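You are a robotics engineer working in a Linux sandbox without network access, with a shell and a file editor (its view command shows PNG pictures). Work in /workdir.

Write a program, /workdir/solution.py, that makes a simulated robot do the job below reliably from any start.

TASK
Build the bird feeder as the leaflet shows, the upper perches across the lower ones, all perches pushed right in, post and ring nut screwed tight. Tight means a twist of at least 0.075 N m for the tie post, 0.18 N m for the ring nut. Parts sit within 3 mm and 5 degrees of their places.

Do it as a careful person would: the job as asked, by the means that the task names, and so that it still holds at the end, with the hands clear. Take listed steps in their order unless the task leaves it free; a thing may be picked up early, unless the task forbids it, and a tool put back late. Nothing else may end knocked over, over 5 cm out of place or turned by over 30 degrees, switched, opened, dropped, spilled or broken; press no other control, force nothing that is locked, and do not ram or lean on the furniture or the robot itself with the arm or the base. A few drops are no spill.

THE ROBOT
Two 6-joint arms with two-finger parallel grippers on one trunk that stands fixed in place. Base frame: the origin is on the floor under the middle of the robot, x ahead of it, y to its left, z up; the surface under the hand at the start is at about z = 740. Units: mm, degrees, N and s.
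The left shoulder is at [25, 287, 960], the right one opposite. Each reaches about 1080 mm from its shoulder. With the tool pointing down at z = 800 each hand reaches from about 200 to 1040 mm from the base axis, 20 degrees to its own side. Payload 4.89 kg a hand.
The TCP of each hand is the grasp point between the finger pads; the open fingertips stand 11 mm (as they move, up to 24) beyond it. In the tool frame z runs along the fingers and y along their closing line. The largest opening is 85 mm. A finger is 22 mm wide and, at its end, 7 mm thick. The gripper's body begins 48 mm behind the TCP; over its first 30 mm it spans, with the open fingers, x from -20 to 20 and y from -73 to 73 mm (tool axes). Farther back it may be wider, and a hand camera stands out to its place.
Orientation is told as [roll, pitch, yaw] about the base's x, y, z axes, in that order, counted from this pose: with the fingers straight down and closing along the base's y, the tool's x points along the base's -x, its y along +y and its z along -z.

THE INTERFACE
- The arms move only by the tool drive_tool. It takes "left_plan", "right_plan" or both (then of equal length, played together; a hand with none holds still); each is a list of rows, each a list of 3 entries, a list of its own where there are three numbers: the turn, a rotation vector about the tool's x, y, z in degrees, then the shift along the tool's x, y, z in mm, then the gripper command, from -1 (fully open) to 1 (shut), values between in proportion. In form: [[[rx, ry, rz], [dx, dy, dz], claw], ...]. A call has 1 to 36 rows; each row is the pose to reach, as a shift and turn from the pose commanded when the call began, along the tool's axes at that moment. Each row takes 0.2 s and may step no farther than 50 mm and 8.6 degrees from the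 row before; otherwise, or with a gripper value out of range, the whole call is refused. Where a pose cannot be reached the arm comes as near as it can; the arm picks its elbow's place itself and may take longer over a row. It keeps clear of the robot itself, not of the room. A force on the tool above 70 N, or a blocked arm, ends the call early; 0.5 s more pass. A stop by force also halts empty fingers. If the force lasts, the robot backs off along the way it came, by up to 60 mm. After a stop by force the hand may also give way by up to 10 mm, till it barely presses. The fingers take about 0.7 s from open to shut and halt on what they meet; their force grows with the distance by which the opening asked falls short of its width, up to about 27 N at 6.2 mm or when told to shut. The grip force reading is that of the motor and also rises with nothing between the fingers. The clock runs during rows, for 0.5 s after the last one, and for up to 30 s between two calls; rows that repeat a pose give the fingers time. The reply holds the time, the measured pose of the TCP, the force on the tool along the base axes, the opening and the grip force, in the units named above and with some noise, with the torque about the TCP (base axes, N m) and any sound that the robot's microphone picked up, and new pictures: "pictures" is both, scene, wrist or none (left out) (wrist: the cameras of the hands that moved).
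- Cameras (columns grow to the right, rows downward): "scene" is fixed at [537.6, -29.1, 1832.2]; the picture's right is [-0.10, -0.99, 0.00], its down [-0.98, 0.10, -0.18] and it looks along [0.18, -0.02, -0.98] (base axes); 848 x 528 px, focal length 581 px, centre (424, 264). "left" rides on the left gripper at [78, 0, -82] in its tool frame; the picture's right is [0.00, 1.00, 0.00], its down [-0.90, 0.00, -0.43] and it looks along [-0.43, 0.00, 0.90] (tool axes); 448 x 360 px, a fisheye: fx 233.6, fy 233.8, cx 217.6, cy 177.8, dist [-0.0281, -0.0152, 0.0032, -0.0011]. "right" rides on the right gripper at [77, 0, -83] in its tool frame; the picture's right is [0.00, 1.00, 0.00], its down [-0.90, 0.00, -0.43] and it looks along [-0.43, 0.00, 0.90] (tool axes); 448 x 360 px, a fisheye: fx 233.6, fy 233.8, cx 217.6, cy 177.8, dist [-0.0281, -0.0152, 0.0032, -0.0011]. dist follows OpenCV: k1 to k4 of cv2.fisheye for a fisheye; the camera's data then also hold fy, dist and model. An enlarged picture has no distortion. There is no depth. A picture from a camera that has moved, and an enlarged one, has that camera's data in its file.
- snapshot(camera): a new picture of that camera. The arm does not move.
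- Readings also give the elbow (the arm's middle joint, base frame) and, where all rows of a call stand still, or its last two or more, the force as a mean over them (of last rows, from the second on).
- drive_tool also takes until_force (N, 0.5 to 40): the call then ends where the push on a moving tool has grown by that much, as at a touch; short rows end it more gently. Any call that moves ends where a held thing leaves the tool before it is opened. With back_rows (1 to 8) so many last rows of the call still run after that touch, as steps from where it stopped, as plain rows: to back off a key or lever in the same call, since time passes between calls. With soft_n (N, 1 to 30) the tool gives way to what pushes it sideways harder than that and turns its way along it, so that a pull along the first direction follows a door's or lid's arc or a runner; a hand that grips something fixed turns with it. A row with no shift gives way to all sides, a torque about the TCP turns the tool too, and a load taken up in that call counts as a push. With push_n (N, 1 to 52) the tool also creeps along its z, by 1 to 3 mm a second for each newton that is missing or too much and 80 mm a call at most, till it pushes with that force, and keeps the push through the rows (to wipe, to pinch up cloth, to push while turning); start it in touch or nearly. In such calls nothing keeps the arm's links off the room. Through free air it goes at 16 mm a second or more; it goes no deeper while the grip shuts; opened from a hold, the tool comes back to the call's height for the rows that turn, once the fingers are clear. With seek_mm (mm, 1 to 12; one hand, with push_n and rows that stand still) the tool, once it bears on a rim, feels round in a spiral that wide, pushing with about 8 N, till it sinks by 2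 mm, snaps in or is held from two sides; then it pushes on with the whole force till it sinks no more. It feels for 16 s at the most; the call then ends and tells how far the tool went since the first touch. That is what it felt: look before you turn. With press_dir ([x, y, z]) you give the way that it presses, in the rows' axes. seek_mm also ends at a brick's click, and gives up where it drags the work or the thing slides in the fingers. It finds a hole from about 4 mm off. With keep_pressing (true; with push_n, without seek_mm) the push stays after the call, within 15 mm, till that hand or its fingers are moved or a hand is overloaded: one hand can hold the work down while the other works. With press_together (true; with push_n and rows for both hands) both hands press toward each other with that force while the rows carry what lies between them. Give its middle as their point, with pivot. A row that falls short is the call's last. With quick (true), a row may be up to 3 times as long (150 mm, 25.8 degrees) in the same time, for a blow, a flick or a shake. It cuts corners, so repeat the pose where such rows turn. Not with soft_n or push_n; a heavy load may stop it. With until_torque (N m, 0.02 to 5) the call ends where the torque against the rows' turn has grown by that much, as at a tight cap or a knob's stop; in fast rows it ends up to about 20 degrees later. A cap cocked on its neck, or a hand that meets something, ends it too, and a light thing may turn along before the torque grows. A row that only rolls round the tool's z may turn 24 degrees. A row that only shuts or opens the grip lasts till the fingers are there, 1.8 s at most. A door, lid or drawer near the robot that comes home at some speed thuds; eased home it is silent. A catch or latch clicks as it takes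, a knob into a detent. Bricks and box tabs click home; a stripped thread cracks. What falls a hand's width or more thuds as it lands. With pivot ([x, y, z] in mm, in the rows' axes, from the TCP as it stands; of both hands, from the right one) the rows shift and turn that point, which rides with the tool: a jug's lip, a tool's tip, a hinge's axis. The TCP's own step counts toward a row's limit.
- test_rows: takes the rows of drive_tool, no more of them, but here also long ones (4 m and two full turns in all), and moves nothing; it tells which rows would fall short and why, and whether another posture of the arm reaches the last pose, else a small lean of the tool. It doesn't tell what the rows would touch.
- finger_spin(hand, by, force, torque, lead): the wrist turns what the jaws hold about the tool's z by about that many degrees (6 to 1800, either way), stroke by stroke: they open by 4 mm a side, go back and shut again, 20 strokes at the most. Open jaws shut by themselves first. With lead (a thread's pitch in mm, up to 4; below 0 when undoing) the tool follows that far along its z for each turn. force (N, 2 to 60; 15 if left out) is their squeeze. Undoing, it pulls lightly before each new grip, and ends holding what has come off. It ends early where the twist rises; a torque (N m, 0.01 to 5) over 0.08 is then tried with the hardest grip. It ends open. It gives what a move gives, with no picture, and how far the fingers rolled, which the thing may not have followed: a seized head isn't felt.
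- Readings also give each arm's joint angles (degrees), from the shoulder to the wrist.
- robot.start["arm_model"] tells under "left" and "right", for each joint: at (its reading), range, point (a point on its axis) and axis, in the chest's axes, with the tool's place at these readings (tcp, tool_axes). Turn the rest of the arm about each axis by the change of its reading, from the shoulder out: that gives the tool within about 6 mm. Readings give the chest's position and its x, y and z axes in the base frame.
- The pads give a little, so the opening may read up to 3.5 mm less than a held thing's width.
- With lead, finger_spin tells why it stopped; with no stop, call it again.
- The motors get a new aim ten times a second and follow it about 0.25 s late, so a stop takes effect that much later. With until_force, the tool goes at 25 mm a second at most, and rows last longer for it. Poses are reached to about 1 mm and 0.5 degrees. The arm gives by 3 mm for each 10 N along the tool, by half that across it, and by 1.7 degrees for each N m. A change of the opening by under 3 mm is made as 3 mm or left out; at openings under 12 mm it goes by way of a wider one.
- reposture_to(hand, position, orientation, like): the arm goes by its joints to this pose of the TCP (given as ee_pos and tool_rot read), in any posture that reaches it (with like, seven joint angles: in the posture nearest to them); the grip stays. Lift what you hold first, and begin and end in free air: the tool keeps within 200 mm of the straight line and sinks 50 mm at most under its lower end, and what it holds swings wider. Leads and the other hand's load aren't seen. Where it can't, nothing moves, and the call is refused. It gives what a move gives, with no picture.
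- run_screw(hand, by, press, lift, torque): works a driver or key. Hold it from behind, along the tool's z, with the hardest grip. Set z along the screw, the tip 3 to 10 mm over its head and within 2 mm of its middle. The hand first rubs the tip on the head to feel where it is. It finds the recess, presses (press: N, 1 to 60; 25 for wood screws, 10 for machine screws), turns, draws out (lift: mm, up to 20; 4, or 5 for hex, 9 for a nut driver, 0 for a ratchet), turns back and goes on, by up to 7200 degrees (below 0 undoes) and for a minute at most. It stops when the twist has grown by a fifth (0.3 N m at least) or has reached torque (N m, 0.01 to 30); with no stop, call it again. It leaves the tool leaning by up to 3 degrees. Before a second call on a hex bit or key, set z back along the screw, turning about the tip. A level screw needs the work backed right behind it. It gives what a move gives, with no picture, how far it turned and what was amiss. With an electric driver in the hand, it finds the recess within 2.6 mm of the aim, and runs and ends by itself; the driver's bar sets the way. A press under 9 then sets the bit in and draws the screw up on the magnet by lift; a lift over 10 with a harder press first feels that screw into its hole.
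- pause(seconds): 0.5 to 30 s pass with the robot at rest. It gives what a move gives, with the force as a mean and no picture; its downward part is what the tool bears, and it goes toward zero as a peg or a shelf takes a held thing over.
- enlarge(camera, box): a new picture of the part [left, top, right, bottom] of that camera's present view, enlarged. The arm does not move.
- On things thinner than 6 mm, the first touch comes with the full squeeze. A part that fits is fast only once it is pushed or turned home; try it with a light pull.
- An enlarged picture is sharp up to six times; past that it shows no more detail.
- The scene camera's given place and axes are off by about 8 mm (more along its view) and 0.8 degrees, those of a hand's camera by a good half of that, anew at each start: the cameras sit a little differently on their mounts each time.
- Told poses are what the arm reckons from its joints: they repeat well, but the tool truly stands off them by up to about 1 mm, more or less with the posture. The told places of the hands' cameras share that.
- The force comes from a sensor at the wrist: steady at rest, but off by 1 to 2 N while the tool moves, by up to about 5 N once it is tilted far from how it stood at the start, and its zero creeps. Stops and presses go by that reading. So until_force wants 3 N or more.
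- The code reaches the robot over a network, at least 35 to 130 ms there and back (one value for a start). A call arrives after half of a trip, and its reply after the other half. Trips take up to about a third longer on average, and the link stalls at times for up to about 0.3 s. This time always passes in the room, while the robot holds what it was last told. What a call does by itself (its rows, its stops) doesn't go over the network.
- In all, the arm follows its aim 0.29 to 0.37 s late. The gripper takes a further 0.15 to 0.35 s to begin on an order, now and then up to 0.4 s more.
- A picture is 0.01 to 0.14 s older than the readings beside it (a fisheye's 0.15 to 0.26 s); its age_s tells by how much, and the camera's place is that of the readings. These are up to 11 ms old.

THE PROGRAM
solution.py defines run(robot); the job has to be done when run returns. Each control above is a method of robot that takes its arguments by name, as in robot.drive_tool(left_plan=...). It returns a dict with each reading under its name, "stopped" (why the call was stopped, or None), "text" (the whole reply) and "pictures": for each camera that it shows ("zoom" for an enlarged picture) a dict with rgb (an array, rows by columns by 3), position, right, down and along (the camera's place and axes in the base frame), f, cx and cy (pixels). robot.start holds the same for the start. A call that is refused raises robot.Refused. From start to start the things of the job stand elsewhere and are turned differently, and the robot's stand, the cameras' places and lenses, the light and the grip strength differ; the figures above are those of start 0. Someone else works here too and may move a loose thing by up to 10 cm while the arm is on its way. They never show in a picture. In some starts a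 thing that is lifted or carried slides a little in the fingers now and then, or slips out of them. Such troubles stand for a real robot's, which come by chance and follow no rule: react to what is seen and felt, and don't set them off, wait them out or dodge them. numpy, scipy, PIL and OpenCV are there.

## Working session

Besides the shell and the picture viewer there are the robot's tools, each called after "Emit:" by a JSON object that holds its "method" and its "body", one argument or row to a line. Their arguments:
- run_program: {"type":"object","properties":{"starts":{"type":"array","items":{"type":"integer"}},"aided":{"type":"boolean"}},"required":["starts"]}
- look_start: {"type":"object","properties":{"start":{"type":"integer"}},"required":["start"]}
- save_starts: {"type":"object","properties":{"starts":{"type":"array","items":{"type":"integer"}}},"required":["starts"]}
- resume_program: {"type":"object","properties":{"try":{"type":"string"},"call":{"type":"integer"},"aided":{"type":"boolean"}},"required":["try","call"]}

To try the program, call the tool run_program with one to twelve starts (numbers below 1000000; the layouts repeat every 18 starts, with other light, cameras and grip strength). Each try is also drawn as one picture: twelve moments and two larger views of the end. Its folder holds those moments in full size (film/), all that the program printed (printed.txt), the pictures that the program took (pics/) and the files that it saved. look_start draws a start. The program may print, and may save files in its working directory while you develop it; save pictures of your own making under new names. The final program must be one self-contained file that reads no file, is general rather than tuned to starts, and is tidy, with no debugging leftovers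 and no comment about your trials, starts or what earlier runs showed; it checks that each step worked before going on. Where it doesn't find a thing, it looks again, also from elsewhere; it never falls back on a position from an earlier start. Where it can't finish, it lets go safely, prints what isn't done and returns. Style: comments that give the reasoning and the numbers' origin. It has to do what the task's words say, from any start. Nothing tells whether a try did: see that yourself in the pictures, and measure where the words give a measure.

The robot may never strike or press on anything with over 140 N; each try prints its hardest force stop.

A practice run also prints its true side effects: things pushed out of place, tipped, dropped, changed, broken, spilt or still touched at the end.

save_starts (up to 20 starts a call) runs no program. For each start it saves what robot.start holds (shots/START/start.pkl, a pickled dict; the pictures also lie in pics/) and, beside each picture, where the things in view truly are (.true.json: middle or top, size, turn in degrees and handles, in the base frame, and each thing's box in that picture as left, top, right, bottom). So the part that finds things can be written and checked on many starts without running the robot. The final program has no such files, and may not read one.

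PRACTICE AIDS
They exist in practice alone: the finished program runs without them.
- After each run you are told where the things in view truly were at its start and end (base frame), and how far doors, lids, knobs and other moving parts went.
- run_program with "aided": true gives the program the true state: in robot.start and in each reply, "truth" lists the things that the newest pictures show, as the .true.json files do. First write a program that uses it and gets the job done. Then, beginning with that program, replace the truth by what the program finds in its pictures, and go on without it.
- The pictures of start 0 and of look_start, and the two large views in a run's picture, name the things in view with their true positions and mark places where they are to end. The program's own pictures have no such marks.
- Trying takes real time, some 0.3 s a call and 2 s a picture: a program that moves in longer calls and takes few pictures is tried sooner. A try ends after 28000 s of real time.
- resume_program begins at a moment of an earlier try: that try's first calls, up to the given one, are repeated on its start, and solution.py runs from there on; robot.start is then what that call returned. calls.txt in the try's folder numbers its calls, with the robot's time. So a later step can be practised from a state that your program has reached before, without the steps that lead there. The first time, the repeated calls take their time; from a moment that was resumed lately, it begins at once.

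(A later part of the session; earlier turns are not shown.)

```bash
cd /workdir && cat src/a_geom.py src/b_parts.py
```

```text
import itertools
from functools import cached_property, lru_cache, partial

import cv2
import numpy as np
from scipy.optimize import least_squares
from scipy.sparse.csgraph import dijkstra
from scipy.spatial import ConvexHull, cKDTree
from scipy.spatial.transform import Rotation

# ------------------------------------------------------------------ geometry
# Poses are 4x4 matrices; lengths are in mm and angles in degrees throughout.

X, Y, Z = np.eye(3)
norm = np.linalg.norm


def rot(vector):
    return cv2.Rodrigues(np.radians(np.asarray(vector, float)))[0]


def pose(R=np.eye(3), p=(0, 0, 0)):
    T = np.eye(4)
    T[:3, :3], T[:3, 3] = R, p
    return T


def turn(vector):
    return pose(rot(vector))


def shift(vector):
    return pose(p=vector)


def motion(d):
    """The pose that six numbers stand for: a shift, then a rotation vector."""
    return pose(rot(d[3:]), d[:3])


def six(T):
    return np.r_[T[:3, 3], Rotation.from_matrix(T[:3, :3]).as_rotvec(degrees=True)]


def inv(T):
    return pose(T[:3, :3].T, -T[:3, :3].T @ T[:3, 3])


def about(frame, T):
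    """The motion T, given in the axes of frame, as a motion in the axes that frame is given in."""
    return frame @ T @ inv(frame)


def apply(T, points):
    return np.asarray(points, float) @ T[:3, :3].T + T[:3, 3]


def unit(v):
    return v / np.maximum(norm(v, axis=-1, keepdims=True), 1e-9)


def angle(a, b):
    return float(np.degrees(np.arccos(np.clip(unit(a) @ unit(b), -1, 1))))


def block(xs, ys, zs):
    return np.array(list(itertools.product(xs, ys, zs)), float)


def prism(outline, axis, ends):
    return np.array([np.insert(np.array(p, float), axis, end) for p in outline for end in ends])


def mirrored(solids, axis):
    return solids + [s * (1 - 2 * np.eye(3)[axis]) for s in solids]


def four_sides(solids):
    return [s @ rot(Z * a).T for a in (0, 90, 180, 270) for s in solids]


def circle(centre, axis, radius, n):
    """n points of a circle, and its direction at each."""
    u = np.roll(axis, 1)
    v = np.cross(axis, u)
    a = (np.arange(n)[:, None] + .5) * 2 * np.pi / n
    return centre + radius * (np.cos(a) * u + np.sin(a) * v), np.cos(a) * v - np.sin(a) * u


class Shape:
    """A union of convex solids, with points along every line that a camera can see on it.

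    solids: corner lists. turned: (axis, [(height, radius), ...]) profiles of round bodies.
    circles: (centre, axis, radius) of hole rims. hoop: (centre, axis, radius, wire radius).
    members: (shape, pose) of other shapes that are part of this one.
    step: spacing of the line points. clear: the far edges show through.
    """

    def __init__(self, solids=(), turned=(), circles=(), hoop=None, members=(), step=1.5, clear=False):
        self.solids, self.clear = list(solids), clear
        circles, lines = list(circles), []

        def add(points, directions, radius=0.0):
            # With a radius, the points lie on an axis and what shows is the outline beside it.
            for r in {radius, -radius}:
                lines.append(np.c_[points, np.broadcast_to(directions, points.shape), np.full(len(points), r)])

        for axis, profile in turned:
            circles += [(axis * h, axis, r) for h, r in profile]
            for (h0, r0), (h1, r1) in zip(profile, profile[1:]):
                if h1 > h0:
                    self.solids.append(np.vstack([circle(axis * h, axis, r, 16)[0] for h, r in ((h0, r0), (h1, r1))]))
                if r0 == r1:
                    add(np.linspace(h0, h1, int((h1 - h0) / step) + 3)[1:-1, None] * axis, axis, r0)
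        for centre, axis, radius in circles:
            add(*circle(centre, axis, radius, max(16, int(6.3 * radius / step))))
        if hoop:
            centre, axis, radius, wire = hoop
            points, directions = circle(centre, axis, radius, 48)
            add(points, directions, wire)
            for k in range(0, 48, 6):
                self.solids.append(np.vstack([p + .9 * wire * np.array([axis, -axis, unit(p - centre), unit(centre - p)])
                                              for p in points[[k - 6, k - 3, k]]]))
        for shape, T in members:
            self.solids += [apply(T, corners) for corners in shape.solids]
            lines.append(np.c_[apply(T, shape.points), shape.directions @ T[:3, :3].T, shape.radii][::3])
        planes = [ConvexHull(s).equations for s in self.solids]
        self.faces = [p[np.unique(p.round(4), axis=0, return_index=True)[1]] for p in planes]
        self.planes = np.vstack(self.faces)
        self.first = np.cumsum([0] + [len(f) for f in self.faces[:-1]])
        for corners, faces in zip(solids, self.faces):
            for points, direction in self._creases(corners, faces, step):
                add(points, direction)
        lines = np.vstack(lines)
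        key = np.c_[lines[:, :3], np.abs(lines[:, 3:6]), lines[:, 6]].round(1)
        lines = lines[np.sort(np.unique(key, axis=0, return_index=True)[1])]
        self.points, self.directions, self.radii = lines[:, :3], lines[:, 3:6], lines[:, 6]
        self.corners = np.vstack(self.solids)
        self.middle = (self.corners.min(0) + self.corners.max(0)) / 2
        self.radius = norm(self.corners - self.middle, axis=1).max()

    def _creases(self, corners, faces, step):
        """The edges of one solid, less the stretches that are buried in a neighbour or flush with it."""
        on = np.abs(corners @ faces[:, :3].T + faces[:, 3]) < 2e-3
        a = np.radians(np.arange(7, 360, 15))[:, None]
        for i, j in itertools.combinations(range(len(corners)), 2):
            along = corners[j] - corners[i]
            if (on[i] & on[j]).sum() >= 2 and norm(along) > step:
                n = round(norm(along) / step)
                points = corners[i] + (np.arange(n)[:, None] + .5) / n * along
                u = faces[on[i] & on[j]][0, :3]
                probes = points[:, None] + .1 * (np.cos(a) * u + np.sin(a) * np.cross(unit(along), u))
                inside = (self.distance(probes.reshape(-1, 3)) < 0).reshape(n, -1).mean(1)
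                yield points[(inside != .5) & (inside < .95)], unit(along)

    @cached_property
    def skin(self):
        """Points all over the surface, for clearance checks; closer together than a finger is thick."""
        gap = 3 if self.radius < 60 else 5
        found = [self.corners, self.points[self.radii == 0]]
        for corners, faces in zip(self.solids, self.faces):
            for plane in faces:
                flat = corners[np.abs(corners @ plane[:3] + plane[3]) < 2e-3]
                u = unit(flat[1] - flat[0])
                axes = np.array([u, np.cross(plane[:3], u)])
                spans = [np.linspace(c.min(), c.max(), int(np.ptp(c) / gap) + 2) for c in axes @ flat.T]
                points = np.array(list(itertools.product(*spans))) @ axes - plane[3] * plane[:3]
                found.append(points[(points @ faces[:, :3].T + faces[:, 3]).max(1) < 2e-3])
        points = np.vstack(found)
        points = points[self.distance(points) > -.2]
        return points[np.unique(np.round(points / gap * 1.5), axis=0, return_index=True)[1]]

    def distance(self, points):
        return np.maximum.reduceat(points @ self.planes[:, :3].T + self.planes[:, 3], self.first, axis=1).min(1)

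    def hides(self, points, eye):
        """Which of the points' lines of sight pass through the shape (shrunk a hair, to spare its own edges)."""
        normals = self.planes[:, :3].T.astype(np.float32)
        depth = points.astype(np.float32) @ normals + (self.planes[:, 3] + .12).astype(np.float32)
        slope = (eye - points).astype(np.float32) @ normals + np.float32(1e-9)
        t = -depth / slope
        enter = np.maximum.reduceat(np.where(slope < 0, t, 0), self.first, axis=1)
        leave = np.minimum.reduceat(np.where(slope > 0, t, 1), self.first, axis=1)
        return (np.maximum(enter, 0) < np.minimum(leave, 1)).any(1)

    def outline(self, eye, every=1):
        """The line points that show from the eye, with the lines' directions."""
        points, directions = self.points[::every], self.directions[::every]
        points = points + self.radii[::every, None] * unit(np.cross(directions, points - eye))
        seen = slice(None) if self.clear else ~self.hides(points, eye)
        return points[seen], directions[seen]


# --------------------------------------------------------------------- parts
# The kit's sizes, as measured in the hand cameras' pictures (to about 0.2 mm).

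def dish_shape():
    def wall(section):
        return np.array([(x, side * x, z) for x, z in section for side in (-1, 1)])

    rim = wall([(64.8, 3.8), (67, 15), (64, 15), (61.1, 3.8)])
    socket = wall([(28, 3.8), (28, 26), (25.9, 26), (25, 24.9), (25, 3.8)])
    floors = [block((-64.8, 64.8), (-64.8, 64.8), (0, 3.8)), block((-25, 25), (-25, 25), (3.8, 16))]
    return Shape(four_sides([rim, socket]) + floors, turned=[(Z, [(16, 2.9), (26.5, 2.9), (28, 2)])], step=2.5)


def collar_shape():
    """Slots and perch holes face +x and -x; the lips on the plain walls enter the dish or a tube."""
    lip = np.vstack([block((-24.7, 24.7), (21.55, 24.65), (3, 61)), block((-22.55, 22.55), (21.55, 23.65), (0, 64))])
    jamb = prism([(12, 8), (27.8, 8), (27.8, 56), (14, 56), (12, 54)], 0, (24, 28))
    plain = [block((-28, 28), (24.65, 27.8), (8, 56)), lip]
    slotted = mirrored([jamb], 1) + [block((24, 28), (-12, 12), (8, 28)), block((9, 24), (-10, 10), (8, 28))]
    return Shape(mirrored(plain, 1) + mirrored(slotted, 0), circles=[(Z * 18 + X * x, X, 5.5) for x in (-28, 28)])


def port_shape():
    """The cheeks point along +x; the collar's wall runs in the groove between the two flanges."""
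    flange = [(-13.2, -13.55), (13.2, -13.55), (15, -11.75), (15, 14), (-15, 14), (-15, -11.75)]
    cheek = prism([(-2.13, -13.55), (11.8, -13.55), (11.8, 6.4), (4.8, 14), (-2.13, 14)], 1, (10.4, 13))
    return Shape([prism(flange, 0, (-12, -9.4)), prism(flange, 0, (-4.93, -2.13)),
                  block((-9.4, -4.93), (-11.72, 11.72), (-13.55, 14)), block((-2.13, 11.8), (-13, 13), (-13.55, -11)),
                  block((9.2, 11.8), (-13, 13), (-13.55, -3.5))] + mirrored([cheek], 1),
                 circles=[(X * -2.13, X, 7)], step=1)


def roof_shape():
    slopes = np.vstack([block((-58, 58), (-58, 58), (7, 9)), block((-16, 16), (-16, 16), (24,))])
    return Shape([slopes, block((-24.6, 24.6), (-24.6, 24.6), (0, 7))], turned=[(Z, [(24, 13.8), (36, 13.8)])],
                 circles=[(Z * 36, Z, 3.4)], step=2)


def turns(axis, count):
    return [turn(axis * 360 * k / count) for k in range(count)]


class Kind:
    """One kind of part.

    alike: the turns that leave it as it is. ups: its directions that can point up when it lies loose, likeliest first.
    pinches: (closing direction, width, best place for the pads) of the ways to hold it.
    """

    def __init__(self, name, count, colour, shape, alike, ups, pinches):
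        self.name, self.count, self.colour, self.shape = name, count, colour, shape
        self.alike, self.ups, self.pinches = alike, ups, pinches


ROUND = 24  # a round part is planned as if it had this many sides
DISH = Kind("dish", 1, "green", dish_shape(), turns(Z, 4), [Z], [(Y, 56, Z * 18)])
COLLAR = Kind("collar", 2, "green", collar_shape(), turns(Z, 2), [Z, Y, X, -Z], [(Y, 55.6, Z * 36), (X, 56, Z * 36)])
ROOF = Kind("roof", 1, "green", roof_shape(), turns(Z, 4), [Z, -Z], [(Y, 27.6, Z * 31)])
PORT = Kind("port", 4, "yellow", port_shape(), turns(Z, 1), [Z, X, -X, Y, -Y, -Z], [(Y, 26, X * 5)])
TUBE = Kind("tube", 2, "any", Shape(four_sides([block((24.95, 28), (-28, 28), (0, 40))]), clear=True),
            turns(Z, 4), [Z, X], [(Y, 56, Z * 22)])
PERCH = Kind("perch", 4, "wood", Shape(turned=[(X, [(-37.5, 2.8), (-36, 4), (-20.7, 4), (-20.7, 6), (36, 6), (37.5, 4.7)])]),
             turns(X, ROUND), [Z], [(Y, 12, X * 9)])
POST = Kind("post", 1, "any", Shape(turned=[(Z, [(0, 6.5), (180, 6.5), (180, 2.9), (232.5, 2.9), (234, 2)])], step=2),
            turns(Z, ROUND), [Z, X], [(Y, 13, Z * 120)])
WASHER = Kind("washer", 1, "black", Shape(turned=[(Z, [(0, 11), (9, 11)])], circles=[(Z * 9, Z, 4.9)], step=1),
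              turns(Z, ROUND), [Z, X], [(Y, 22, Z * 5)])
NUT = Kind("ring nut", 1, "yellow", Shape(turned=[(Z, [(0, 12), (12, 12), (18, 5)])], circles=[(Z * 0, Z, 3.2)],
                                           hoop=(Z * 27, X, 10, 2), step=1),
           turns(Z, ROUND), [rot(Z * a) @ X for a in range(0, 180, 30)] + [Z], [(Y, 24, Z * 6)])
LEAFLET = Kind("leaflet", 1, "white", Shape([prism([(-75, 0), (-73, 0), (77, 261), (75, 261)], 1, (-210, 210))], step=6),
               turns(Z, 1), [Z], [])
# What a perch and the post are presented in, each in the axes of its part.
CRADLE = Kind("rack", 0, "any", Shape([block((x - 4, x + 4), ys, zs) for x in (-12, 26) for ys, zs in (
    ((-21, 21), (-13, -6)), ((6, 9.6), (-6, -1)), ((-9.6, -6), (-6, -1)))]), [], [], [])
HOLDER = Kind("holder", 1, "any", Shape(turned=[(Z, [(0, 15.5), (20, 15.5), (20, 6.5), (80, 6.5)])], circles=[(Z * 20, Z, 10)]),
              turns(Z, ROUND), [Z], [])
KINDS = [DISH, LEAFLET, ROOF, COLLAR, PORT, NUT, PERCH, POST, WASHER, TUBE]
```

```bash
cd /workdir && cat src/c_vision.py
```

```text
# -------------------------------------------------------------------- vision
# A part is located by laying the lines of its shape onto the edges in a picture.

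TABLE, TRAY, RACK_TOP = 740, 749, 756  # heights of what the parts lie on
LIKELY, SURE = .3, .47  # fits of the right part score from 0.4 to 0.8, those on mere clutter up to about 0.3


def sample(image, xy):
    return cv2.remap(image, np.ascontiguousarray(xy, np.float32), None, cv2.INTER_LINEAR)


class Picture:
    """A picture without distortion, with its camera's pose (x right, y down, z along the view)."""

    def __init__(self, rgb, camera, f, centre):
        self.rgb, self.camera, self.f, self.centre = rgb, camera, f, np.asarray(centre, float)
        self.eye = camera[:3, 3]
        self.size = np.array(rgb.shape[1::-1])
        self.cells = {}

    @staticmethod
    def told(data):
        axes = Rotation.from_matrix(np.c_[data["right"], data["down"], data["along"]]).as_matrix()
        return Picture(data["rgb"], pose(axes, data["position"]), data["f"], [data["cx"] - .5, data["cy"] - .5])

    def seen_from(self, camera):
        return Picture(self.rgb, camera, self.f, self.centre)

    def project(self, points):
        p = apply(inv(self.camera), points)
        return p[..., :2] / np.maximum(p[..., 2:], 1) * self.f + self.centre

    def scale(self, point):
        """Pixels per mm at a point."""
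        return self.f / max(apply(inv(self.camera), point)[2], 1)

    def at_height(self, xy, z):
        ray = np.r_[(np.asarray(xy) - self.centre) / self.f, 1] @ self.camera[:3, :3].T
        return self.eye + ray * (z - self.eye[2]) / ray[2]

    def around(self, point, radius):
        """The cut-out that shows what is within radius of a point."""
        middle, half = np.clip(self.project(point), 0, self.size), radius * self.scale(point) + 8
        (left, top), (right, bottom) = np.clip([middle - half, middle + half], 0, self.size).astype(int)
        return Picture(self.rgb[top:bottom, left:right], self.camera, self.f, self.centre - [left, top])

    def shrunk(self, times):
        times = max(1, round(times))
        rgb = cv2.resize(self.rgb, None, fx=1 / times, fy=1 / times, interpolation=cv2.INTER_AREA)
        return Picture(rgb, self.camera, self.f / times, (self.centre + .5) / times - .5)

    @cached_property
    def coarse(self):
        """The picture at about a pixel per mm of the table."""
        return self.shrunk(self.scale(self.at_height(self.size / 2, TRAY)))

    def silhouette(self, shape, T, margin=0):
        mask = np.zeros(self.rgb.shape[:2], np.uint8)
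        width = round(2 * margin * self.scale(T[:3, 3]))
        for corners in shape.solids:
            hull = cv2.convexHull(self.project(apply(T, corners)).round().astype(np.int32))
            cv2.fillConvexPoly(mask, hull, 1)
            if width:
                cv2.polylines(mask, [hull], True, 1, width)
        return mask > 0

    def without(self, known):
        """The picture with the edges of known things, given as (shape, pose), wiped out."""
        copy, free = self.seen_from(self.camera), np.ones(self.rgb.shape[:2], bool)
        for shape, T in known:
            if not shape.clear:
                free &= ~self.silhouette(shape, T, 1)
        gx, gy, grain = self.slopes
        copy.slopes = gx * free[..., None], gy * free[..., None], grain
        return copy

    @cached_property
    def slopes(self):
        """Colour gradients, and their usual size. The root makes the grain equal in light and shade."""
        tone = cv2.GaussianBlur(np.sqrt(self.rgb.astype(np.float32) + 10), (0, 0), .9)
        gx, gy = (cv2.Sobel(tone, cv2.CV_32F, *d, scale=1 / 8) for d in ((1, 0), (0, 1)))
        return gx, gy, float(np.median(np.sqrt((gx ** 2 + gy ** 2).sum(2)))) + .005

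    @cached_property
    def colours(self):
        """Masks by colour. Hues are log ratios to green, set so that the table's wood reads alike in any light."""
        tone = np.log(cv2.blur(self.rgb, (3, 3)).astype(np.float32) + 4)
        light = tone[..., 1]
        red, blue = tone[..., 0] - light, tone[..., 2] - light
        wood = (red > 0) & (blue > -.75) & (blue < -.12)
        if wood.mean() > .1:
            # Under a warm light the walls and the floor pass as well; the wood is the yellower half.
            wood &= blue < blue[wood].mean()
            red, blue = red - np.median(red[wood]) + .17, blue - np.median(blue[wood]) - .37
        around = cv2.resize(cv2.medianBlur(cv2.resize(self.rgb[..., 1], (128, 128)), 15), tuple(self.size))
        green, yellow = (red < -.15) & (blue < -.1), (red > -.05) & (blue < -.8)
        return {"green": green, "yellow": yellow, "wood": (red > 0) & (blue < -.19) & ~yellow,
                "black": (light < np.log(around + 4.0) - .4) & ~green & ~yellow,
                "white": (blue > -.19) & (light > np.median(light) - .2) & ~green, "any": ~green & ~yellow}

    def lines(self, shape, T, blockers=(), every=1):
        """The shape's line points that show: place, pixel, direction across the line, pixels per mm of shift."""
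        points, directions = shape.outline(apply(inv(T), self.eye), every)
        points = apply(T, points)
        xy = self.project(points)
        normals = np.cross(directions @ T[:3, :3].T, unit(points - self.eye))
        keep = (xy > 3).all(1) & (xy < self.size - 4).all(1) & (norm(normals, axis=1) > .25)
        for other, at in blockers:
            keep[keep] = ~other.hides(apply(inv(at), points[keep]), apply(inv(at), self.eye))
        points, normals = points[keep], normals[keep]
        across = normals @ self.camera[:3, :2]
        length = norm(across, axis=1, keepdims=True)
        lever = normals / length * self.f / ((points - self.eye) @ self.camera[:3, 2:3])
        return points, xy[keep], across / length, lever

    def edges_near(self, xy, across, reach):
        """Offset and strength (0 to 1) of the best edge within reach pixels of each line point."""
        steps = np.arange(-reach - 1, reach + 2)
        track = xy[:, None] + steps[:, None] * across[:, None]
        along = (across[:, ::-1] * [1, -1])[:, None]
        gx, gy = (sum(sample(g, track + k * along) for k in (-2, 0, 2)) / 3 for g in self.slopes[:2])
        nx, ny = across.T[:, :, None, None]
        power = norm(gx * nx + gy * ny, axis=2)
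        clean = np.maximum(power - norm(gx * ny - gy * nx, axis=2) - self.slopes[2], 0)[:, 1:-1]
        before, here, after = power[:, :-2], power[:, 1:-1], power[:, 2:]
        peak = (here >= before) & (here > after)
        offset = steps[1:-1] + peak * .5 * (before - after) / np.minimum(before - 2 * here + after, -1e-6)
        strength = peak * clean / (clean + 3 * self.slopes[2])
        best = np.arange(len(xy)), np.argmax(strength * np.exp(-(offset / reach) ** 2), axis=1)
        return offset[best], strength[best]

    def edge_cells(self, cell):
        """Edge strength in eight directions, pooled over cells; less its local mean, so clutter does not count."""
        if cell not in self.cells:
            gx, gy, grain = self.slopes
            xx, xy, yy = ((a * b).sum(2) for a, b in ((gx, gx), (gx, gy), (gy, gy)))
            maps = []
            for a in np.arange(8) * np.pi / 8:
                c, s = float(np.cos(a)), float(np.sin(a))
                power = np.maximum(c * c * xx + 2 * c * s * xy + s * s * yy, 0)
                clean = np.maximum(np.sqrt(power) - 1.5 * np.sqrt(np.maximum(xx + yy - power, 0)) - grain, 0)
                clean = cv2.dilate(cv2.blur(clean / (clean + 3 * grain), (3, 3)), np.ones((cell | 1, cell | 1)))
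                pooled = cv2.blur(clean, (cell, cell))[cell // 2::cell, cell // 2::cell]
                maps.append(pooled - .7 * cv2.blur(pooled, (9, 9)))
            self.cells[cell] = np.array(maps)
        return self.cells[cell]

    def votes(self, shape, poses, cell, n, blockers=()):
        """For each pose, how well its lines meet edges when it is slid by up to n cells each way."""
        padded = np.pad(self.edge_cells(cell), ((0, 0), (n, n), (n, n)))
        windows = np.lib.stride_tricks.sliding_window_view(padded, (2 * n + 1, 2 * n + 1), (1, 2))
        for T in poses:
            _, xy, across, _ = self.lines(shape, T, blockers, every=len(shape.points) // 450 + 1)
            direction = np.round(np.arctan2(across[:, 1], across[:, 0]) / np.pi * 8).astype(int) % 8
            u, v = np.minimum((xy + .5) // cell, np.array(windows.shape[2:0:-1]) - 1).astype(int).T
            yield windows[direction, v, u].sum(0) / (len(xy) + 10)

    def search(self, shape, poses, radius, spread, step, blockers=()):
        """Slides each pose over the picture in steps, by up to radius; (vote, pose) at its best place, best first.

        spread (3x3) weighs the shifts in space that would give the same shift in the picture.
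        """
        middle = apply(poses[0], shape.middle)
        cell = max(2, round(step * self.scale(middle)))
        n = int(radius * self.scale(middle) / cell) + 1
        J = (self.project(middle + np.eye(3)) - self.project(middle)).T
        to_space = spread @ J.T @ np.linalg.inv(J @ spread @ J.T)
        found = []
        for T, votes in zip(poses, self.votes(shape, poses, cell, n, blockers)):
            dv, du = np.unravel_index(votes.argmax(), votes.shape)
            found.append((float(votes.max()), shift(to_space @ (np.array([du, dv]) - n) * cell) @ T))
        return sorted(found, key=lambda f: -f[0])

    def likeness(self, shape, poses, height, within):
        """For each pixel, the best vote for one of the poses (with their middle at that height) lying there."""
        cell, n = 2 if shape.radius < 30 else 3, 22  # the perspective is taken to be the same over a tile of n cells each way
        rows, columns = self.edge_cells(cell).shape[1:]
        tiles = list(itertools.product(range(n, rows + n, 2 * n + 1), range(n, columns + n, 2 * n + 1)))
        spots = [self.at_height(np.array([u, v]) * cell, height) for v, u in tiles]
        trials = [(tile, shift(spot * [1, 1, 0]) @ T) for tile, spot in zip(tiles, spots) if within(spot, 70) for T in poses]
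        best = np.zeros((rows + 2 * n + 1, columns + 2 * n + 1), np.float32)
        for ((v, u), _), votes in zip(trials, self.votes(shape, [T for _, T in trials], cell, n)):
            tile = best[v - n:v + n + 1, u - n:u + n + 1]
            np.maximum(tile, votes, out=tile)
        return cv2.resize(best, None, fx=cell, fy=cell)[:self.size[1], :self.size[0]]


class Fit:
    """A shape's pose in a picture, refined from start by least squares on its edges.

    What is known beforehand: the pose is near expected, within sigma (three shifts, three turns) about frame.
    score is the share of the shape's lines that lie on a clear edge; weight is the fit's information matrix.
    """

    def __init__(self, picture, shape, start, expected, frame, sigma, blockers=(), reaches=(8, 6, 4, 3, 2, 2)):
        self.pose, self.score, self.merit, self.count = start, 0.0, -1.0, 0
        prior = np.diag(1 / np.square(sigma))
        for reach in reaches:
            points, xy, across, lever = picture.lines(shape, self.pose, blockers)
            if len(xy) < 20:
                return
            offset, strength = picture.edges_near(xy, across, reach)
            off = six(inv(frame) @ self.pose @ inv(expected) @ frame)
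            here = frame @ shift(off[:3])
            lever = lever @ frame[:3, :3]
            J = np.c_[lever, np.radians(np.cross(apply(inv(here), points), lever))]
            step = np.zeros(6)
            for _ in range(4):
                # Neighbouring points share their errors, so each counts for less than its half pixel of scatter.
                w = .4 * strength / (1 + ((offset - J @ step) / (.3 * reach)) ** 2) ** 2
                self.weight = J.T @ (J * w[:, None])
                step = np.linalg.solve(self.weight + prior, J.T @ (w * offset) - prior @ off)
            self.pose = about(here, motion(step)) @ self.pose
        self.count = len(xy)
        self.score = float(np.sum(strength * np.exp(-(offset - J @ step) ** 2)) / (len(xy) + 10))
        self.merit = self.score - .004 * float(off @ prior @ off)


def locate(picture, shape, expected, frame, sigma, blockers=(), tries=24, keep=4):
    """The best Fit near an expected pose. It starts from many poses, as parallel edges can trap a single start."""
    sigma = np.asarray(sigma, float)
    draws = np.random.default_rng(0).uniform(-1.6, 1.6, (tries, 6)) * sigma
    draws[0] = 0
    spread = frame[:3, :3] @ np.diag(sigma[:3] ** 2) @ frame[:3, :3].T
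    poses = [about(frame, motion(d)) @ expected for d in draws]
    found = picture.search(shape, poses, 3.5 * sigma[:3].max(), spread, min(shape.radius / 22, 2), blockers)
    starts = [expected] + [T for _, T in found[:keep]]
    return max((Fit(picture, shape, T, expected, frame, sigma, blockers) for T in starts), key=lambda fit: fit.merit)


def resting_poses(kind, up, floor):
    """The kind lying on a level floor with the given direction up, middle over the origin, in 6 degree steps of turn."""
    lying = turn(unit(np.cross(up, Z) if abs(up[2]) < 1 else X) * angle(up, Z)) @ shift(-kind.shape.middle)
    lying = shift(Z * (floor - apply(lying, kind.shape.corners)[:, 2].min())) @ lying
    repeats = sum(np.allclose(S[:3, :3] @ up, up) for S in kind.alike)
    return [turn(Z * a) @ lying for a in np.arange(0, 360 / repeats, 6 if repeats < ROUND else 360)]


def overlap(a, at_a, b, at_b):
    """Do two shapes claim the same space, or one stand within the other?"""
    apart = norm(apply(at_a, a.middle) - apply(at_b, b.middle))
    if apart > a.radius + b.radius:
        return False
    if a is b and apart < .9 * np.ptp(a.corners, axis=0).min():
        return True
    for shape, other, T in ((a, b, inv(at_b) @ at_a), (b, a, inv(at_a) @ at_b)):
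        if np.mean(other.distance(apply(T, shape.points[::7])) < -.5) > .04:
            return True
    return False


def near_alike(kind, A, B, mm, degrees):
    """Are two poses of a part the same, within limits, if its symmetry is allowed for?"""
    if norm(apply(A, kind.shape.middle) - apply(B, kind.shape.middle)) > mm:
        return False
    return any(np.trace((inv(A) @ B @ S)[:3, :3]) > 1 + 2 * np.cos(np.radians(degrees)) for S in kind.alike)


def recognise(picture, kind, ups, spot, known):
    """The best Fit of a part that lies near a spot with one of the given directions up, or None.

    known: (shape, pose) of what is accounted for. Their edges are no evidence for another part.
    """
    shape = kind.shape
    near = picture.around(spot, 2.1 * shape.radius + 10)
    if near.size.min() < 24:
        return None
    known = [(other, T) for other, T in known if norm(apply(T, other.middle) - spot) < other.radius + 2 * shape.radius + 150]
    near = near.shrunk(near.scale(spot) * shape.radius / 110).without(known)
    blockers = [(other, T) for other, T in known if other.radius > 40 and not other.clear]
    floor = (RACK_TOP if kind is PERCH else TRAY) - 3
    # A part that lies across a tray's rim leans, the more the smaller it is.
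    lean, fits = min(22, 600 / shape.radius), []
    for leans in ([Z * 0], [rot(Z * a) @ X * lean for a in range(0, 360, 60)]):
        trials = []
        for up in ups:
            poses = [shift(spot * [1, 1, 0]) @ T for T in resting_poses(kind, up, floor)[::1 + len(leans) // 6]]
            poses = [about(shift(apply(T, shape.middle)), turn(way)) @ T for T in poses for way in leans]
            found, taken = near.search(shape, poses, shape.radius, np.diag([1, 1, 1e-4]), shape.radius / 25), []
            for vote, T in found[:10]:
                if vote > .75 * found[0][0] and not any(near_alike(kind, T, other, 8, 14) for _, other in taken):
                    taken.append((vote, T))
            trials += taken[:3]
        trials.sort(key=lambda trial: -trial[0])
        for vote, T in trials[:10]:
            if vote < .6 * trials[0][0]:
                break
            for _ in range(2):
                fit = locate(near, shape, T, shift(apply(T, shape.middle)), [3, 3, 5, .4 * lean, .4 * lean, 3], blockers, 30, 2)
                T = fit.pose
                if fit.score < .2:
                    break
            if fit.count and not any(overlap(shape, T, *other) for other in known):
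                shown = fit.count / (len(near.lines(shape, T)[0]) + 1)
                coloured = picture.coarse.colours[kind.colour][picture.coarse.silhouette(shape, T)]
                # A plain side of a part fits many things, so a view with few lines counts for less.
                plain = min(len(shape.outline(apply(inv(T), near.eye))[0]) / (.5 * len(shape.points)), 1) ** .6
                fit.merit = fit.score * min(shown / .6, 1) * plain - max(0, .25 - coloured.sum() / (len(coloured) + 1))
                fits.append(fit)
        if not .25 < max((fit.merit for fit in fits), default=0) < SURE or shape.radius > 100:
            break
    return max(fits, key=lambda fit: fit.merit, default=None)


def find(picture, kind, wanted, known, within):
    """Fits of up to wanted parts of a kind that lie loose in a picture, best first.

    within(point, margin) tells whether a part may lie at a point.
    """
    shape, coarse, fits = kind.shape, picture.coarse, []
    width = int(min(shape.radius, 60) * coarse.scale(coarse.at_height(coarse.size / 2, TRAY))) | 1
    telling = kind.colour in ("green", "yellow", "white")
    # Edges alone are weak evidence, so a part without a telling colour is first sought as it usually lies.
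    for ups, least in [(kind.ups, LIKELY)] if telling else [(kind.ups[:1], LIKELY), (kind.ups[1:], SURE)]:
        if len(fits) >= wanted or not ups:
            break
        poses = [T for up in ups for T in resting_poses(kind, up, TRAY)]
        height, looks = apply(poses[0], shape.middle)[2], 0
        if telling:
            lure = coarse.colours[kind.colour].astype(np.float32)
        else:
            lure = coarse.without(known).likeness(shape, poses[::1 + len(poses) // 20], height, within)
        for other, T in known:
            lure[coarse.silhouette(other, T, 3 * telling)] = 0
        for _ in range(400):
            heat = cv2.blur(lure, (width, width)) if telling else lure
            row, column = np.unravel_index(heat.argmax(), heat.shape)
            sure = [(shape, fit.pose) for fit in fits if fit.merit > SURE]
            if len(sure) >= wanted or heat.max() < .04 or looks >= 12 + 3 * wanted:
                break
            spot = coarse.at_height([column, row], height)
            looks += within(spot, 20)
            fit = within(spot, 20) and recognise(picture, kind, ups, spot, known + sure)
            if fit and fit.merit > least and within(apply(fit.pose, shape.middle), 10):
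                rivals = [other for other in fits if overlap(shape, fit.pose, shape, other.pose)]
                if all(other.merit < fit.merit for other in rivals):
                    fits = [other for other in fits if other not in rivals] + [fit]
                if fit.merit > SURE and fit in fits:
                    # What was found may be a neighbour of what drew the look, so the spot stays open.
                    lure[coarse.silhouette(shape, fit.pose, 3)] = 0
                    continue
            cv2.circle(lure, (int(column), int(row)), int(.7 * width), 0, -1)
    return sorted(fits, key=lambda fit: -fit.merit)[:wanted]


class Table:
    """The table top, from a picture of it: its front edge, the wall at its left end, and where it is bare."""

    def __init__(self, picture, dish):
        self.xs, self.ys = np.arange(400, 1400, 4.0), np.arange(-1000, 1000, 4.0)
        xy = picture.coarse.project(block(self.xs, self.ys, (TABLE,))).reshape(len(self.xs), -1, 2)
        wood = sample(picture.coarse.colours["wood"].astype(np.float32), xy) > .5
        # Seams and knots are no obstacles.
        self.bare = cv2.medianBlur(wood.astype(np.uint8), 5) > 0
        # The trays leave a rim of bare wood along the front edge, and the floor before it has none.
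        across = self.bare[:, np.abs(self.ys - dish[1]) < 300].mean(1)
        self.front = min(self.xs[np.argmax(across > .6)], dish[0] - 70)
        along = self.bare[(self.xs > self.front) & (self.xs < self.front + 450)].mean(0)
        self.wall = max(self.ys[along > .4].max(initial=0), dish[1] + 450)
        self.end = min(self.ys[along > .4].min(initial=0), dish[1] - 450)

    def holds(self, point, margin):
        return bool(self.front - margin < point[0] < self.front + 650 + margin and self.end - margin < point[1] < self.wall + margin)
```

```bash
cd /workdir && cat src/d_arm.py src/e_plan.py
```

```text
# ---------------------------------------------------------------------- arms
# Link lengths are those of robot.start["arm_model"]; the right arm is the left one's mirror image.
# The program works out the joints itself, so that it knows where the wrist and forearm go.

LEFT, RIGHT = 1, -1
DOWN = np.diag([-1.0, 1, -1])
PAN = np.array([60, 420, 960.0])
STRAIGHT = np.array([[-1.0, 0, 0], [0, 0, -1], [0, -1, 0]])  # the tool's axes with all joints at zero
# The joints' ranges less a margin; that also keeps the elbow and the wrist off their singular postures.
LOWEST, HIGHEST = np.array([[-120, -85, 14, -55, 22, -166], [120, 105, 155, 262, 158, 166]])
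BALL = 56  # radius of the balls that enclose the arm's links
WIDEST = 85


class Trouble(Exception):
    """Something did not go as planned; the step is tried again after a new look."""


def swivel(axis, degrees):
    a, K = np.radians(degrees)[..., None, None], np.cross(np.eye(3), axis)
    return np.eye(3) + np.sin(a) * K + (1 - np.cos(a)) * (K @ K)


def mirror(side, poses):
    flip = np.array([1, side, 1, 1])
    return poses * flip * flip[:, None]


def joints_for(side, tools):
    """Joint angles, elbow up, for any array of tool poses; NaN where the arm does not reach."""
    tools = mirror(side, tools)
    x, y, z = np.moveaxis(tools[..., :3, 3] - 242 * tools[..., :3, 2] - PAN, -1, 0)
    with np.errstate(invalid="ignore"):
        out = np.sqrt(x * x + y * y - 134 ** 2)
        pan = -np.arctan2(y, x) - np.arctan2(134, out)
        R = swivel(Z, np.degrees(pan)) @ tools[..., :3, :3] @ STRAIGHT
        pitch = np.arctan2(R[..., 0, 1], R[..., 2, 1])
        u, v = out - 100 * np.cos(pitch), z + 100 * np.sin(pitch)
        elbow = np.arccos((u * u + v * v - 425 ** 2 - 392 ** 2) / (2 * 425 * 392))
        lift = np.arctan2(u, v) - np.arctan2(392 * np.sin(elbow), 425 + 392 * np.cos(elbow))
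        q = np.degrees(np.stack([pan, lift, elbow, (lift + elbow - pitch + 1.3) % (2 * np.pi) - 1.3,
                                 np.arccos(R[..., 1, 1]), np.arctan2(R[..., 1, 0], -R[..., 1, 2])], -1))
    return np.where(((q > LOWEST) & (q < HIGHEST)).all(-1, keepdims=True), q, np.nan)


def forward(side, q):
    """The tool's pose and the centres of the arm's balls, for any array of joint angles."""
    pan, lift, elbow, pitch, yaw, roll = np.moveaxis(q, -1, 0)
    plane = swivel(Z, -pan)
    upper, fore, link = (plane @ swivel(Y, a) for a in (lift, lift + elbow, lift + elbow - pitch))
    R = link @ swivel(X, yaw) @ swivel(Y, roll) @ STRAIGHT
    aside = 134 * plane[..., 1]
    legs = [(425 * upper[..., 2], 5), (aside, 2), (392 * fore[..., 2], 6), (-aside, 2), (100 * link[..., 0], 2), (50 * R[..., 2], 1)]
    balls = (PAN - aside)[..., None, :] + np.cumsum(np.stack([leg / n for leg, n in legs for _ in range(n)], -2), -2)
    tools = np.zeros(pan.shape + (4, 4))
    tools[..., :3, :3], tools[..., :3, 3], tools[..., 3, 3] = R, balls[..., -1, :] + 192 * R[..., 2], 1
    return mirror(side, tools), balls * [1, side, 1]


def fingertip(gap):
    """How far the fingertips stand beyond the TCP: 11 mm when open, 24 mm when nearly shut."""
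    return 24 - 13 * (max(gap / 2 - 4.6, 0) / 37.9) ** 2.1


def hand_boxes(narrow, wide):
    """(low, high) corners, in tool axes and on the +y side, of the hand as it moves between two openings."""
    inner, outer, near, far = narrow / 2, wide / 2, fingertip(wide), fingertip(narrow)
    return np.array([[(-11, inner, near - 37.5), (11, outer + 7.5, far)],  # pad
                     [(-8, inner + 7, near - 37.5), (8, outer + 15, far - 12)],  # back of the finger
                     [(-19.5, inner + 1.5, near - 60), (19.5, outer + 31, far - 38.5)],  # knuckle
                     [(-20, -75, -85), (20, 61 + .28 * outer, -48)],  # palm and linkage
                     [(-38, -38, -142), (38, 38, -78)],  # body
                     [(37, -21, -125), (111, 21, -69)]])  # camera


@lru_cache(None)
def hand_shape(gap):
    return Shape(mirrored([block(*box.T) for box in hand_boxes(gap, gap)[:5]], 1), step=8)


def eased(steps):
    """Shares of a way that is so many full steps long, with shorter steps at both ends."""
    n = int(steps) + 3 if steps > 2 else int(steps) + 1
    weights = np.minimum(np.minimum(np.arange(n), np.arange(n)[::-1]) + 1, 3)
    return np.cumsum(weights) / weights.sum()


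class Arm:
    """One arm with its hand and camera. load is the thing it holds, and hold is that thing's pose in tool axes."""

    def __init__(self, robot, side):
        self.robot, self.side, self.name = robot, side, "left" if side == LEFT else "right"
        self.read(robot.start)
        self.asked, self.load, self.hold = self.gap, None, None
        self.lens = {key: value for key, value in robot.start["pictures"][self.name].items() if key != "rgb"}
        self.camera = inv(self.tool) @ Picture.told(robot.start["pictures"][self.name]).camera
        self.mount = np.eye(4)  # from the camera's told place to its true one, in tool axes

    def read(self, reply):
        position, angles, joints, self.force, self.torque = (np.array(reply[f"{self.name}_{key}"]) for key in (
            "ee_pos", "tool_rot", "joint angles", "contact_force", "wrist_torque"))
        self.gap = float(reply[f"{self.name}_finger_gap"])
        self.tool = pose(Rotation.from_euler("xyz", angles, degrees=True).as_matrix() @ DOWN, position)
        self.joints = np.delete(joints, 2)  # the third reading is a joint that this arm does not have
        return reply

    def drive(self, poses, **options):
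        """Goes through the poses; returns the last reply. Rows count from the measured pose, so errors do not add up."""
        while True:
            rows = [six(inv(self.tool) @ T) for T in poses[:36]]
            # Past half a turn a rotation vector flips, so a new call begins before that.
            rows = list(itertools.takewhile(lambda row: norm(row[3:]) < 170, rows))
            claw = float(np.clip(1 - 2 * self.asked / WIDEST, -1, 1))
            plan = [[row[3:].tolist(), row[:3].tolist(), claw] for row in rows]
            reply = self.read(self.robot.drive_tool(**{self.name + "_plan": plan}, **options))
            reached, poses = poses[len(rows) - 1], poses[len(rows):]
            if self.load:
                self.load.pose = self.tool @ self.hold
            if reply["stopped"] or not poses or not self.is_at(reached, 6):
                return reply

    @property
    def hand(self):
        """The hand as something that hides things from a camera."""
        return hand_shape(round(self.gap)), self.tool

    def is_at(self, target, mm):
        off = six(inv(self.tool) @ target)
        return norm(off[:3]) < mm and norm(off[3:]) < 1.4

    def line(self, target, step):
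        """Poses along the straight way to a target; rows may be 50 mm and 8.6 degrees long, and these stay under that."""
        way = six(inv(self.tool) @ target)
        return [self.tool @ motion(way * share) for share in eased(max(norm(way[:3]) / step, norm(way[3:]) / 7))]

    def follow(self, poses):
        """Moves through free air. The last pose is repeated so that the arm is at rest when it is read."""
        reply = self.drive(poses + poses[-1:])
        if reply["stopped"] or not self.is_at(poses[-1], 8):
            raise Trouble(f"the {self.name} arm was stopped on its way ({reply['stopped'] or 'fell short'})")

    def move(self, target, step=25):
        self.follow(self.line(target, step))

    def feel(self, target, force, step):
        """Moves until the push has grown by force; returns the mm that are left of the way."""
        way = unit(target[:3, 3] - self.tool[:3, 3])
        self.drive(self.line(target, step), until_force=force)
        return float((target[:3, 3] - self.tool[:3, 3]) @ way)

    def grip(self, gap):
        self.asked = gap
        self.drive([self.tool])

    def picture(self, point, radius):
        """An enlarged picture of what is within radius of a point."""
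        x, y, z = apply(inv(self.tool @ self.mount @ self.camera), point)
        off_axis = np.arctan2(np.hypot(x, y), z)
        bent = off_axis * (1 + np.dot(self.lens["dist"], off_axis ** np.array([2, 4, 6, 8])))
        middle = np.array([self.lens["cx"], self.lens["cy"]]) + self.lens["f"] * bent * unit(np.array([x, y]))
        # A box of under 75 px would be enlarged more than six times, which shows no more.
        half = np.clip(self.lens["f"] * np.arctan(radius / norm([x, y, z])), 38, 150)
        middle = np.clip(middle, half, np.array([448, 360]) - half)
        box = np.r_[middle - half, middle + half].astype(int).tolist()
        told = Picture.told(self.robot.enlarge(camera=self.name, box=box)["pictures"]["zoom"])
        return told.seen_from(about(self.tool, self.mount) @ told.camera)
# ------------------------------------------------------------------ planning

STANDOFF = 65  # this far ahead of the TCP a part is in the middle of the hand camera's picture
OPEN = 11  # the jaws open this much wider than what they take: 5 mm a side, several times the error of a look
TRANSIT = 835  # above the tallest loose part but the post, in case something lies where it was not seen


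class Thing:
    """A part and where it is. home is its place in the dish's axes, once it is built in."""

    def __init__(self, kind, at):
        self.kind, self.pose, self.home = kind, at, None

    @property
    def middle(self):
        return apply(self.pose, self.kind.shape.middle)

    @property
    def lowest(self):
        return apply(self.pose, self.kind.shape.corners)[:, 2].min()

    @property
    def cloud(self):
        return apply(self.pose, self.kind.shape.skin)


def box_distance(points, boxes):
    """For each point, how far it is outside the nearest box (a little less near corners)."""
    points, low, high = np.ascontiguousarray(points.T), boxes[:, 0, :, None], boxes[:, 1, :, None]
    return np.maximum(low - points, points - high).max(1).min(0)


def hand_distance(points, tool, boxes):
    points = apply(inv(tool), points)
    points[:, 1] = np.abs(points[:, 1])
    return box_distance(points, boxes)


def swept(boxes):
    """The boxes as they come in along the tool's z from the standoff."""
    return boxes - np.array([Z * STANDOFF, Z * 0])


def box_corners(boxes):
    corners = np.vstack([block(*box.T) for box in boxes])
    return np.vstack([corners, corners * [1, -1, 1]])


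def arm_cloud(side, tool, gap):
    """Points all over an arm and its hand, for the other one to keep clear of."""
    points = [apply(tool, hand_shape(round(gap)).skin), apply(tool, block((37, 62, 87, 111), (-21, 0, 21), (-125, -97, -69)))]
    q = joints_for(side, tool)
    if not np.isnan(q[0]):
        points.append((forward(side, q)[1][:, None] + BALL * unit(block(*[(-3, -1, 1, 3)] * 3))).reshape(-1, 3))
    return np.vstack(points)


class Room:
    """What an arm has to keep clear of: clouds of points, the table top, and the wall at the table's left end."""

    def __init__(self, clouds, wall):
        self.points, self.wall = np.vstack(clouds), wall
        self.tree = cKDTree(self.points)
        cells, cell_of = np.unique(np.round(self.points / 20), axis=0, return_inverse=True)
        self.cells, self.cell_of = cells * 20, cell_of.ravel()

    def _nearest(self, distance, enough):
        # No point is more than 18 mm from the middle of its cell, so most cells need no closer look.
        return distance(self.points[(distance(self.cells) < enough + 18)[self.cell_of]]).min(initial=enough)

    def hand_slack(self, tool, boxes, enough):
        return self._nearest(lambda points: hand_distance(points, tool, boxes), enough)

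    def load_slack(self, shape, at, enough):
        box = np.array([[shape.corners.min(0), shape.corners.max(0)]])
        return self._nearest(lambda points: box_distance(apply(inv(at), points), box), enough)

    def arm_slack(self, balls, enough):
        apart = self.tree.query(balls, distance_upper_bound=BALL + enough)[0].min()
        return min(apart, balls[:, 2].min() - TRAY, self.wall - balls[:, 1].max(), BALL + enough) - BALL


@lru_cache(None)
def grasps_of(kind):
    """Ways to hold a kind of part: the tool's poses in the part's axes, the widths, and how poor each hold is."""
    shape, found = kind.shape, []
    for closing, width, best in kind.pinches:
        u, tip = np.roll(closing, 1), fingertip(width)
        face = best + block(np.arange(-35, 36.0), np.arange(-35, 36.0), (0,)) @ np.array([u, np.cross(closing, u), closing])
        for side, depth in itertools.product((-1, 1), (-.45, .45)):
            face = face[shape.distance(face + closing * side * (width / 2 + depth)) * depth > 0]
        step = float(np.clip(np.sqrt(len(face)) / 8, 2, 6))
        offsets = list(itertools.product(np.arange(-4, 5) * step, np.arange(-30, 16, step)))
        # Nothing else of the part may come within 1.5 mm of the hand, on the way in or when it has shut.
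        boxes = np.vstack([hand_boxes(width + 4, width + 4), swept(hand_boxes(width + OPEN, width + OPEN))]) + [[-1.5], [1.5]]
        for degrees, roll in itertools.product(range(0, 360, 15), (1, -1)):
            along = rot(closing * degrees) @ u
            frame = pose(np.c_[np.cross(closing * roll, along), closing * roll, along], best)
            touch, choices = apply(inv(frame), face)[:, ::2], []
            for offset in offsets:
                on = touch - offset
                on = on[(np.abs(on[:, 0]) < 10) & (on[:, 1] < tip - 1) & (on[:, 1] > tip - 34)]
                if len(on) > min(.15 * len(face), 100):
                    x, z = on.mean(0)
                    # Good: a wide patch, near the best place, on the middle of the pad's front half.
                    choices.append((7 / np.sqrt(on.var(0).sum()) + 6 / np.sqrt(len(on)) + norm([x, z] + np.array(offset)) / 14
                                    + abs(x) / 8 + max(tip - z - 15, 0) / 8 + max(6 - tip + z, 0) / 2, offset))
            depths = set()
            for cost, (x, z) in sorted(choices):
                tool = frame @ shift([x, 0, z])
                key = (z, np.sign(x) if abs(x) > step else 0)
                if key not in depths and cost < min(choices)[0] + 2 and hand_distance(shape.skin, tool, boxes).min() > 0:
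                    depths.add(key)
                    found.append((tool, width, cost))
    return tuple(np.array(column) for column in zip(*found))


class Site:
    """A place where a hand is to hold a part.

    poses: the part's poses to choose from. way: motions that the held part goes through, the first being none.
    floor: how low a finger may go. extra(tools): a further cost, if any.
    """

    def __init__(self, poses, way, room, floor=TRAY, extra=None):
        self.poses, self.way, self.room, self.floor, self.extra = np.array(poses), np.array(way), room, floor, extra

    def path(self, tools):
        return np.concatenate([(tools @ shift(-Z * STANDOFF))[..., None, :, :], self.way @ tools[..., None, :, :]], -3)

    def strain(self, side, tools, widths):
        """The part of the cost that can be had for all tool poses at once: reach, joint limits, height above the floor."""
        cost = np.full(tools.shape[:2], np.inf)
        for width in np.unique(widths):
            pick = (tools[..., 2, 2] < -.2) & (widths == width)[:, None]
            T = tools[pick]
            q = joints_for(side, self.path(T))
            heights = T[:, 2, :3] @ box_corners(hand_boxes(width, width + OPEN)).T + T[:, 2, 3:]
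            low = heights.min(1, initial=np.inf)
            c = (np.maximum(1 - np.minimum(q - LOWEST, HIGHEST - q) / 18, 0) ** 2).sum(2).max(1, initial=0) * 2
            c += np.maximum(TRAY + 2.5 - low, 0) / 2 + (1 + T[:, 2, 2]) ** 2 * 2 + np.abs(q[:, 1, 5]) / 600
            c += self.extra(T) if self.extra else 0
            smooth = np.abs(np.diff(q, axis=1)).max((1, 2), initial=0) < 100
            cost[pick] = np.where(smooth & (low > self.floor + 1), c, np.inf)
        return cost

    def crowding(self, side, tool, width):
        """The rest of the cost: it rises as hand or arm come within 8 mm of anything, and 1 mm is the least."""
        path = self.path(tool)
        empty, holding = swept(hand_boxes(width, width + OPEN)), hand_boxes(width, width)
        # The palm and the camera are known less well than the fingers, and move more when the tool turns.
        empty[3:] += [[-3], [3]]
        holding[3:] += [[-3], [3]]
        slack = self.room.arm_slack(forward(side, joints_for(side, path))[1].reshape(-1, 3), 30) / 3
        for k, T in enumerate(path[1:]):
            if slack > 1:
                slack = min(slack, self.room.hand_slack(T, holding if k else empty, 8))
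        return (8 - min(slack, 8)) ** 2 / 12 if slack > 1 else np.inf


def choose(side, grasps, sites, limit=np.inf):
    """The grasp that suits all the sites best: (cost, width, tool pose at each site, number of the pose taken there).

    None if there is none under the limit. Clearances are slow to reckon, so only the front runner's are.
    """
    holds, widths, poor = grasps
    tools = [site.poses[None] @ holds[:, None] for site in sites]
    costs = [site.strain(side, T, widths) for site, T in zip(sites, tools)]
    done = [np.zeros(cost.shape, bool) for cost in costs]
    total = poor + sum(cost.min(1) for cost in costs)
    for _ in range(8000):
        g = total.argmin()
        if not total[g] < limit:
            break
        taken = [int(cost[g].argmin()) for cost in costs]
        open_ = [s for s, v in enumerate(taken) if not done[s][g, v]]
        if not open_:
            return float(total[g]), float(widths[g]), [T[g, v] for T, v in zip(tools, taken)], taken
        s, v = open_[0], taken[open_[0]]
        done[s][g, v] = True
        costs[s][g, v] += sites[s].crowding(side, tools[s][g, v], widths[g])
        total[g] = poor[g] + sum(cost[g].min() for cost in costs)
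    return None


def route(arm, target, room, front):
    """Poses from where an arm is to a target, by straight runs in joint space between a few trial postures.

    The way keeps 25 mm from everything and stays above TRANSIT, except close to its ends. What the hand
    carries stays over the table (behind x = front), where it can be picked up again if it slips.
    """
    side, ends = arm.side, np.array([arm.tool, target])
    q_ends = joints_for(side, ends)
    if np.isnan(q_ends[0, 0]):
        q_ends[0] = arm.joints
    if np.isnan(q_ends[1, 0]):
        raise Trouble(f"the {arm.name} arm does not reach where it should go")
    boxes = hand_boxes(arm.gap, arm.gap)
    corners = box_corners(boxes)
    if arm.load:
        corners = np.vstack([corners, apply(arm.hold, arm.load.kind.shape.corners)])

    def slack(tool, balls):
        points = apply(tool, corners)
        least = min(room.hand_slack(tool, boxes, 25), room.arm_slack(balls, 25), room.wall - points[:, 1].max())
        if arm.load:
            least = min(least, room.load_slack(arm.load.kind.shape, tool @ arm.hold, 25))
        return np.array([least - 25, points[:, 2].min() - TRANSIT, tool[0, 3] - front - 20 if arm.load else 0])

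    short = [np.minimum(slack(T, balls), 0) - 2 for T, balls in zip(*forward(side, q_ends))]

    def is_free(q):
        tool, balls = forward(side, q)
        allowed = [np.minimum(s + np.array([.2, .5, .2]) * norm(tool[:3, 3] - T[:3, 3]), 0) for s, T in zip(short, ends)]
        return (slack(tool, balls) >= np.minimum(*allowed)).all()

    def length(a, b):
        """In rows: joint speeds that keep the tool under 40 mm and 7 degrees a row."""
        return np.sqrt((((b - a) / [2.5, 3, 4, 7, 7, 7]) ** 2).sum(-1))

    def run(a, b, steps):
        return a + (b - a) * steps[:, None]

    random = np.random.default_rng(0)
    vias = [shift(Z * up - unit(np.r_[T[:2, 3] - PAN[:2] * [1, side], 0]) * back) @ T
            for T in ends for up in (0, 50, 110, 190, 280) for back in (0, 70, 150) if up or back]
    nodes = np.vstack([q_ends, joints_for(side, np.array(vias))])
    nodes = nodes[~np.isnan(nodes[:, 0])]
    checked = {}
    for extra in (0, 40, 120):
        a, b = nodes[random.integers(len(nodes), size=(2, extra))]
        blends = np.clip(a + (b - a) * random.random((extra, 6)) + random.normal(0, [4, 6, 8, 15, 15, 15], (extra, 6)), LOWEST, HIGHEST)
        nodes = np.vstack([nodes] + [q for q in blends if is_free(q)])
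        graph = length(nodes[:, None], nodes) + 1
        while True:
            for (i, j), free in checked.items():
                if not free:
                    graph[i, j] = graph[j, i] = np.inf
            distance, before = dijkstra(graph, indices=1, return_predecessors=True)
            if np.isinf(distance[0]):
                break
            chain = [0]
            while chain[-1] != 1:
                chain.append(int(before[chain[-1]]))
            for i, j in zip(chain, chain[1:]):
                if (i, j) not in checked:
                    steps = np.linspace(0, 1, int(2.5 * graph[i, j]) + 2)[1:]
                    checked[i, j] = all(is_free(q) for q in random.permutation(run(nodes[i], nodes[j], steps)))
                if not checked[i, j]:
                    break
            else:
                return rows_along(side, nodes[chain], ends)
    raise Trouble(f"there is no free way for the {arm.name} arm")


def rows_along(side, postures, ends):
    """Tool poses, a row apart, along straight runs between postures; they slow down at each corner."""
    poses = []
    for a, b in zip(postures, postures[1:]):
        fine = forward(side, np.linspace(a, b, 30))[0]
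        steps = np.abs([norm(six(inv(A) @ B).reshape(2, 3), axis=1) for A, B in zip(fine, fine[1:])]) / [40, 7]
        poses += list(forward(side, a + (b - a) * eased(steps.max() * 29)[:, None])[0])
    return poses[:-1] + [ends[1]]
```

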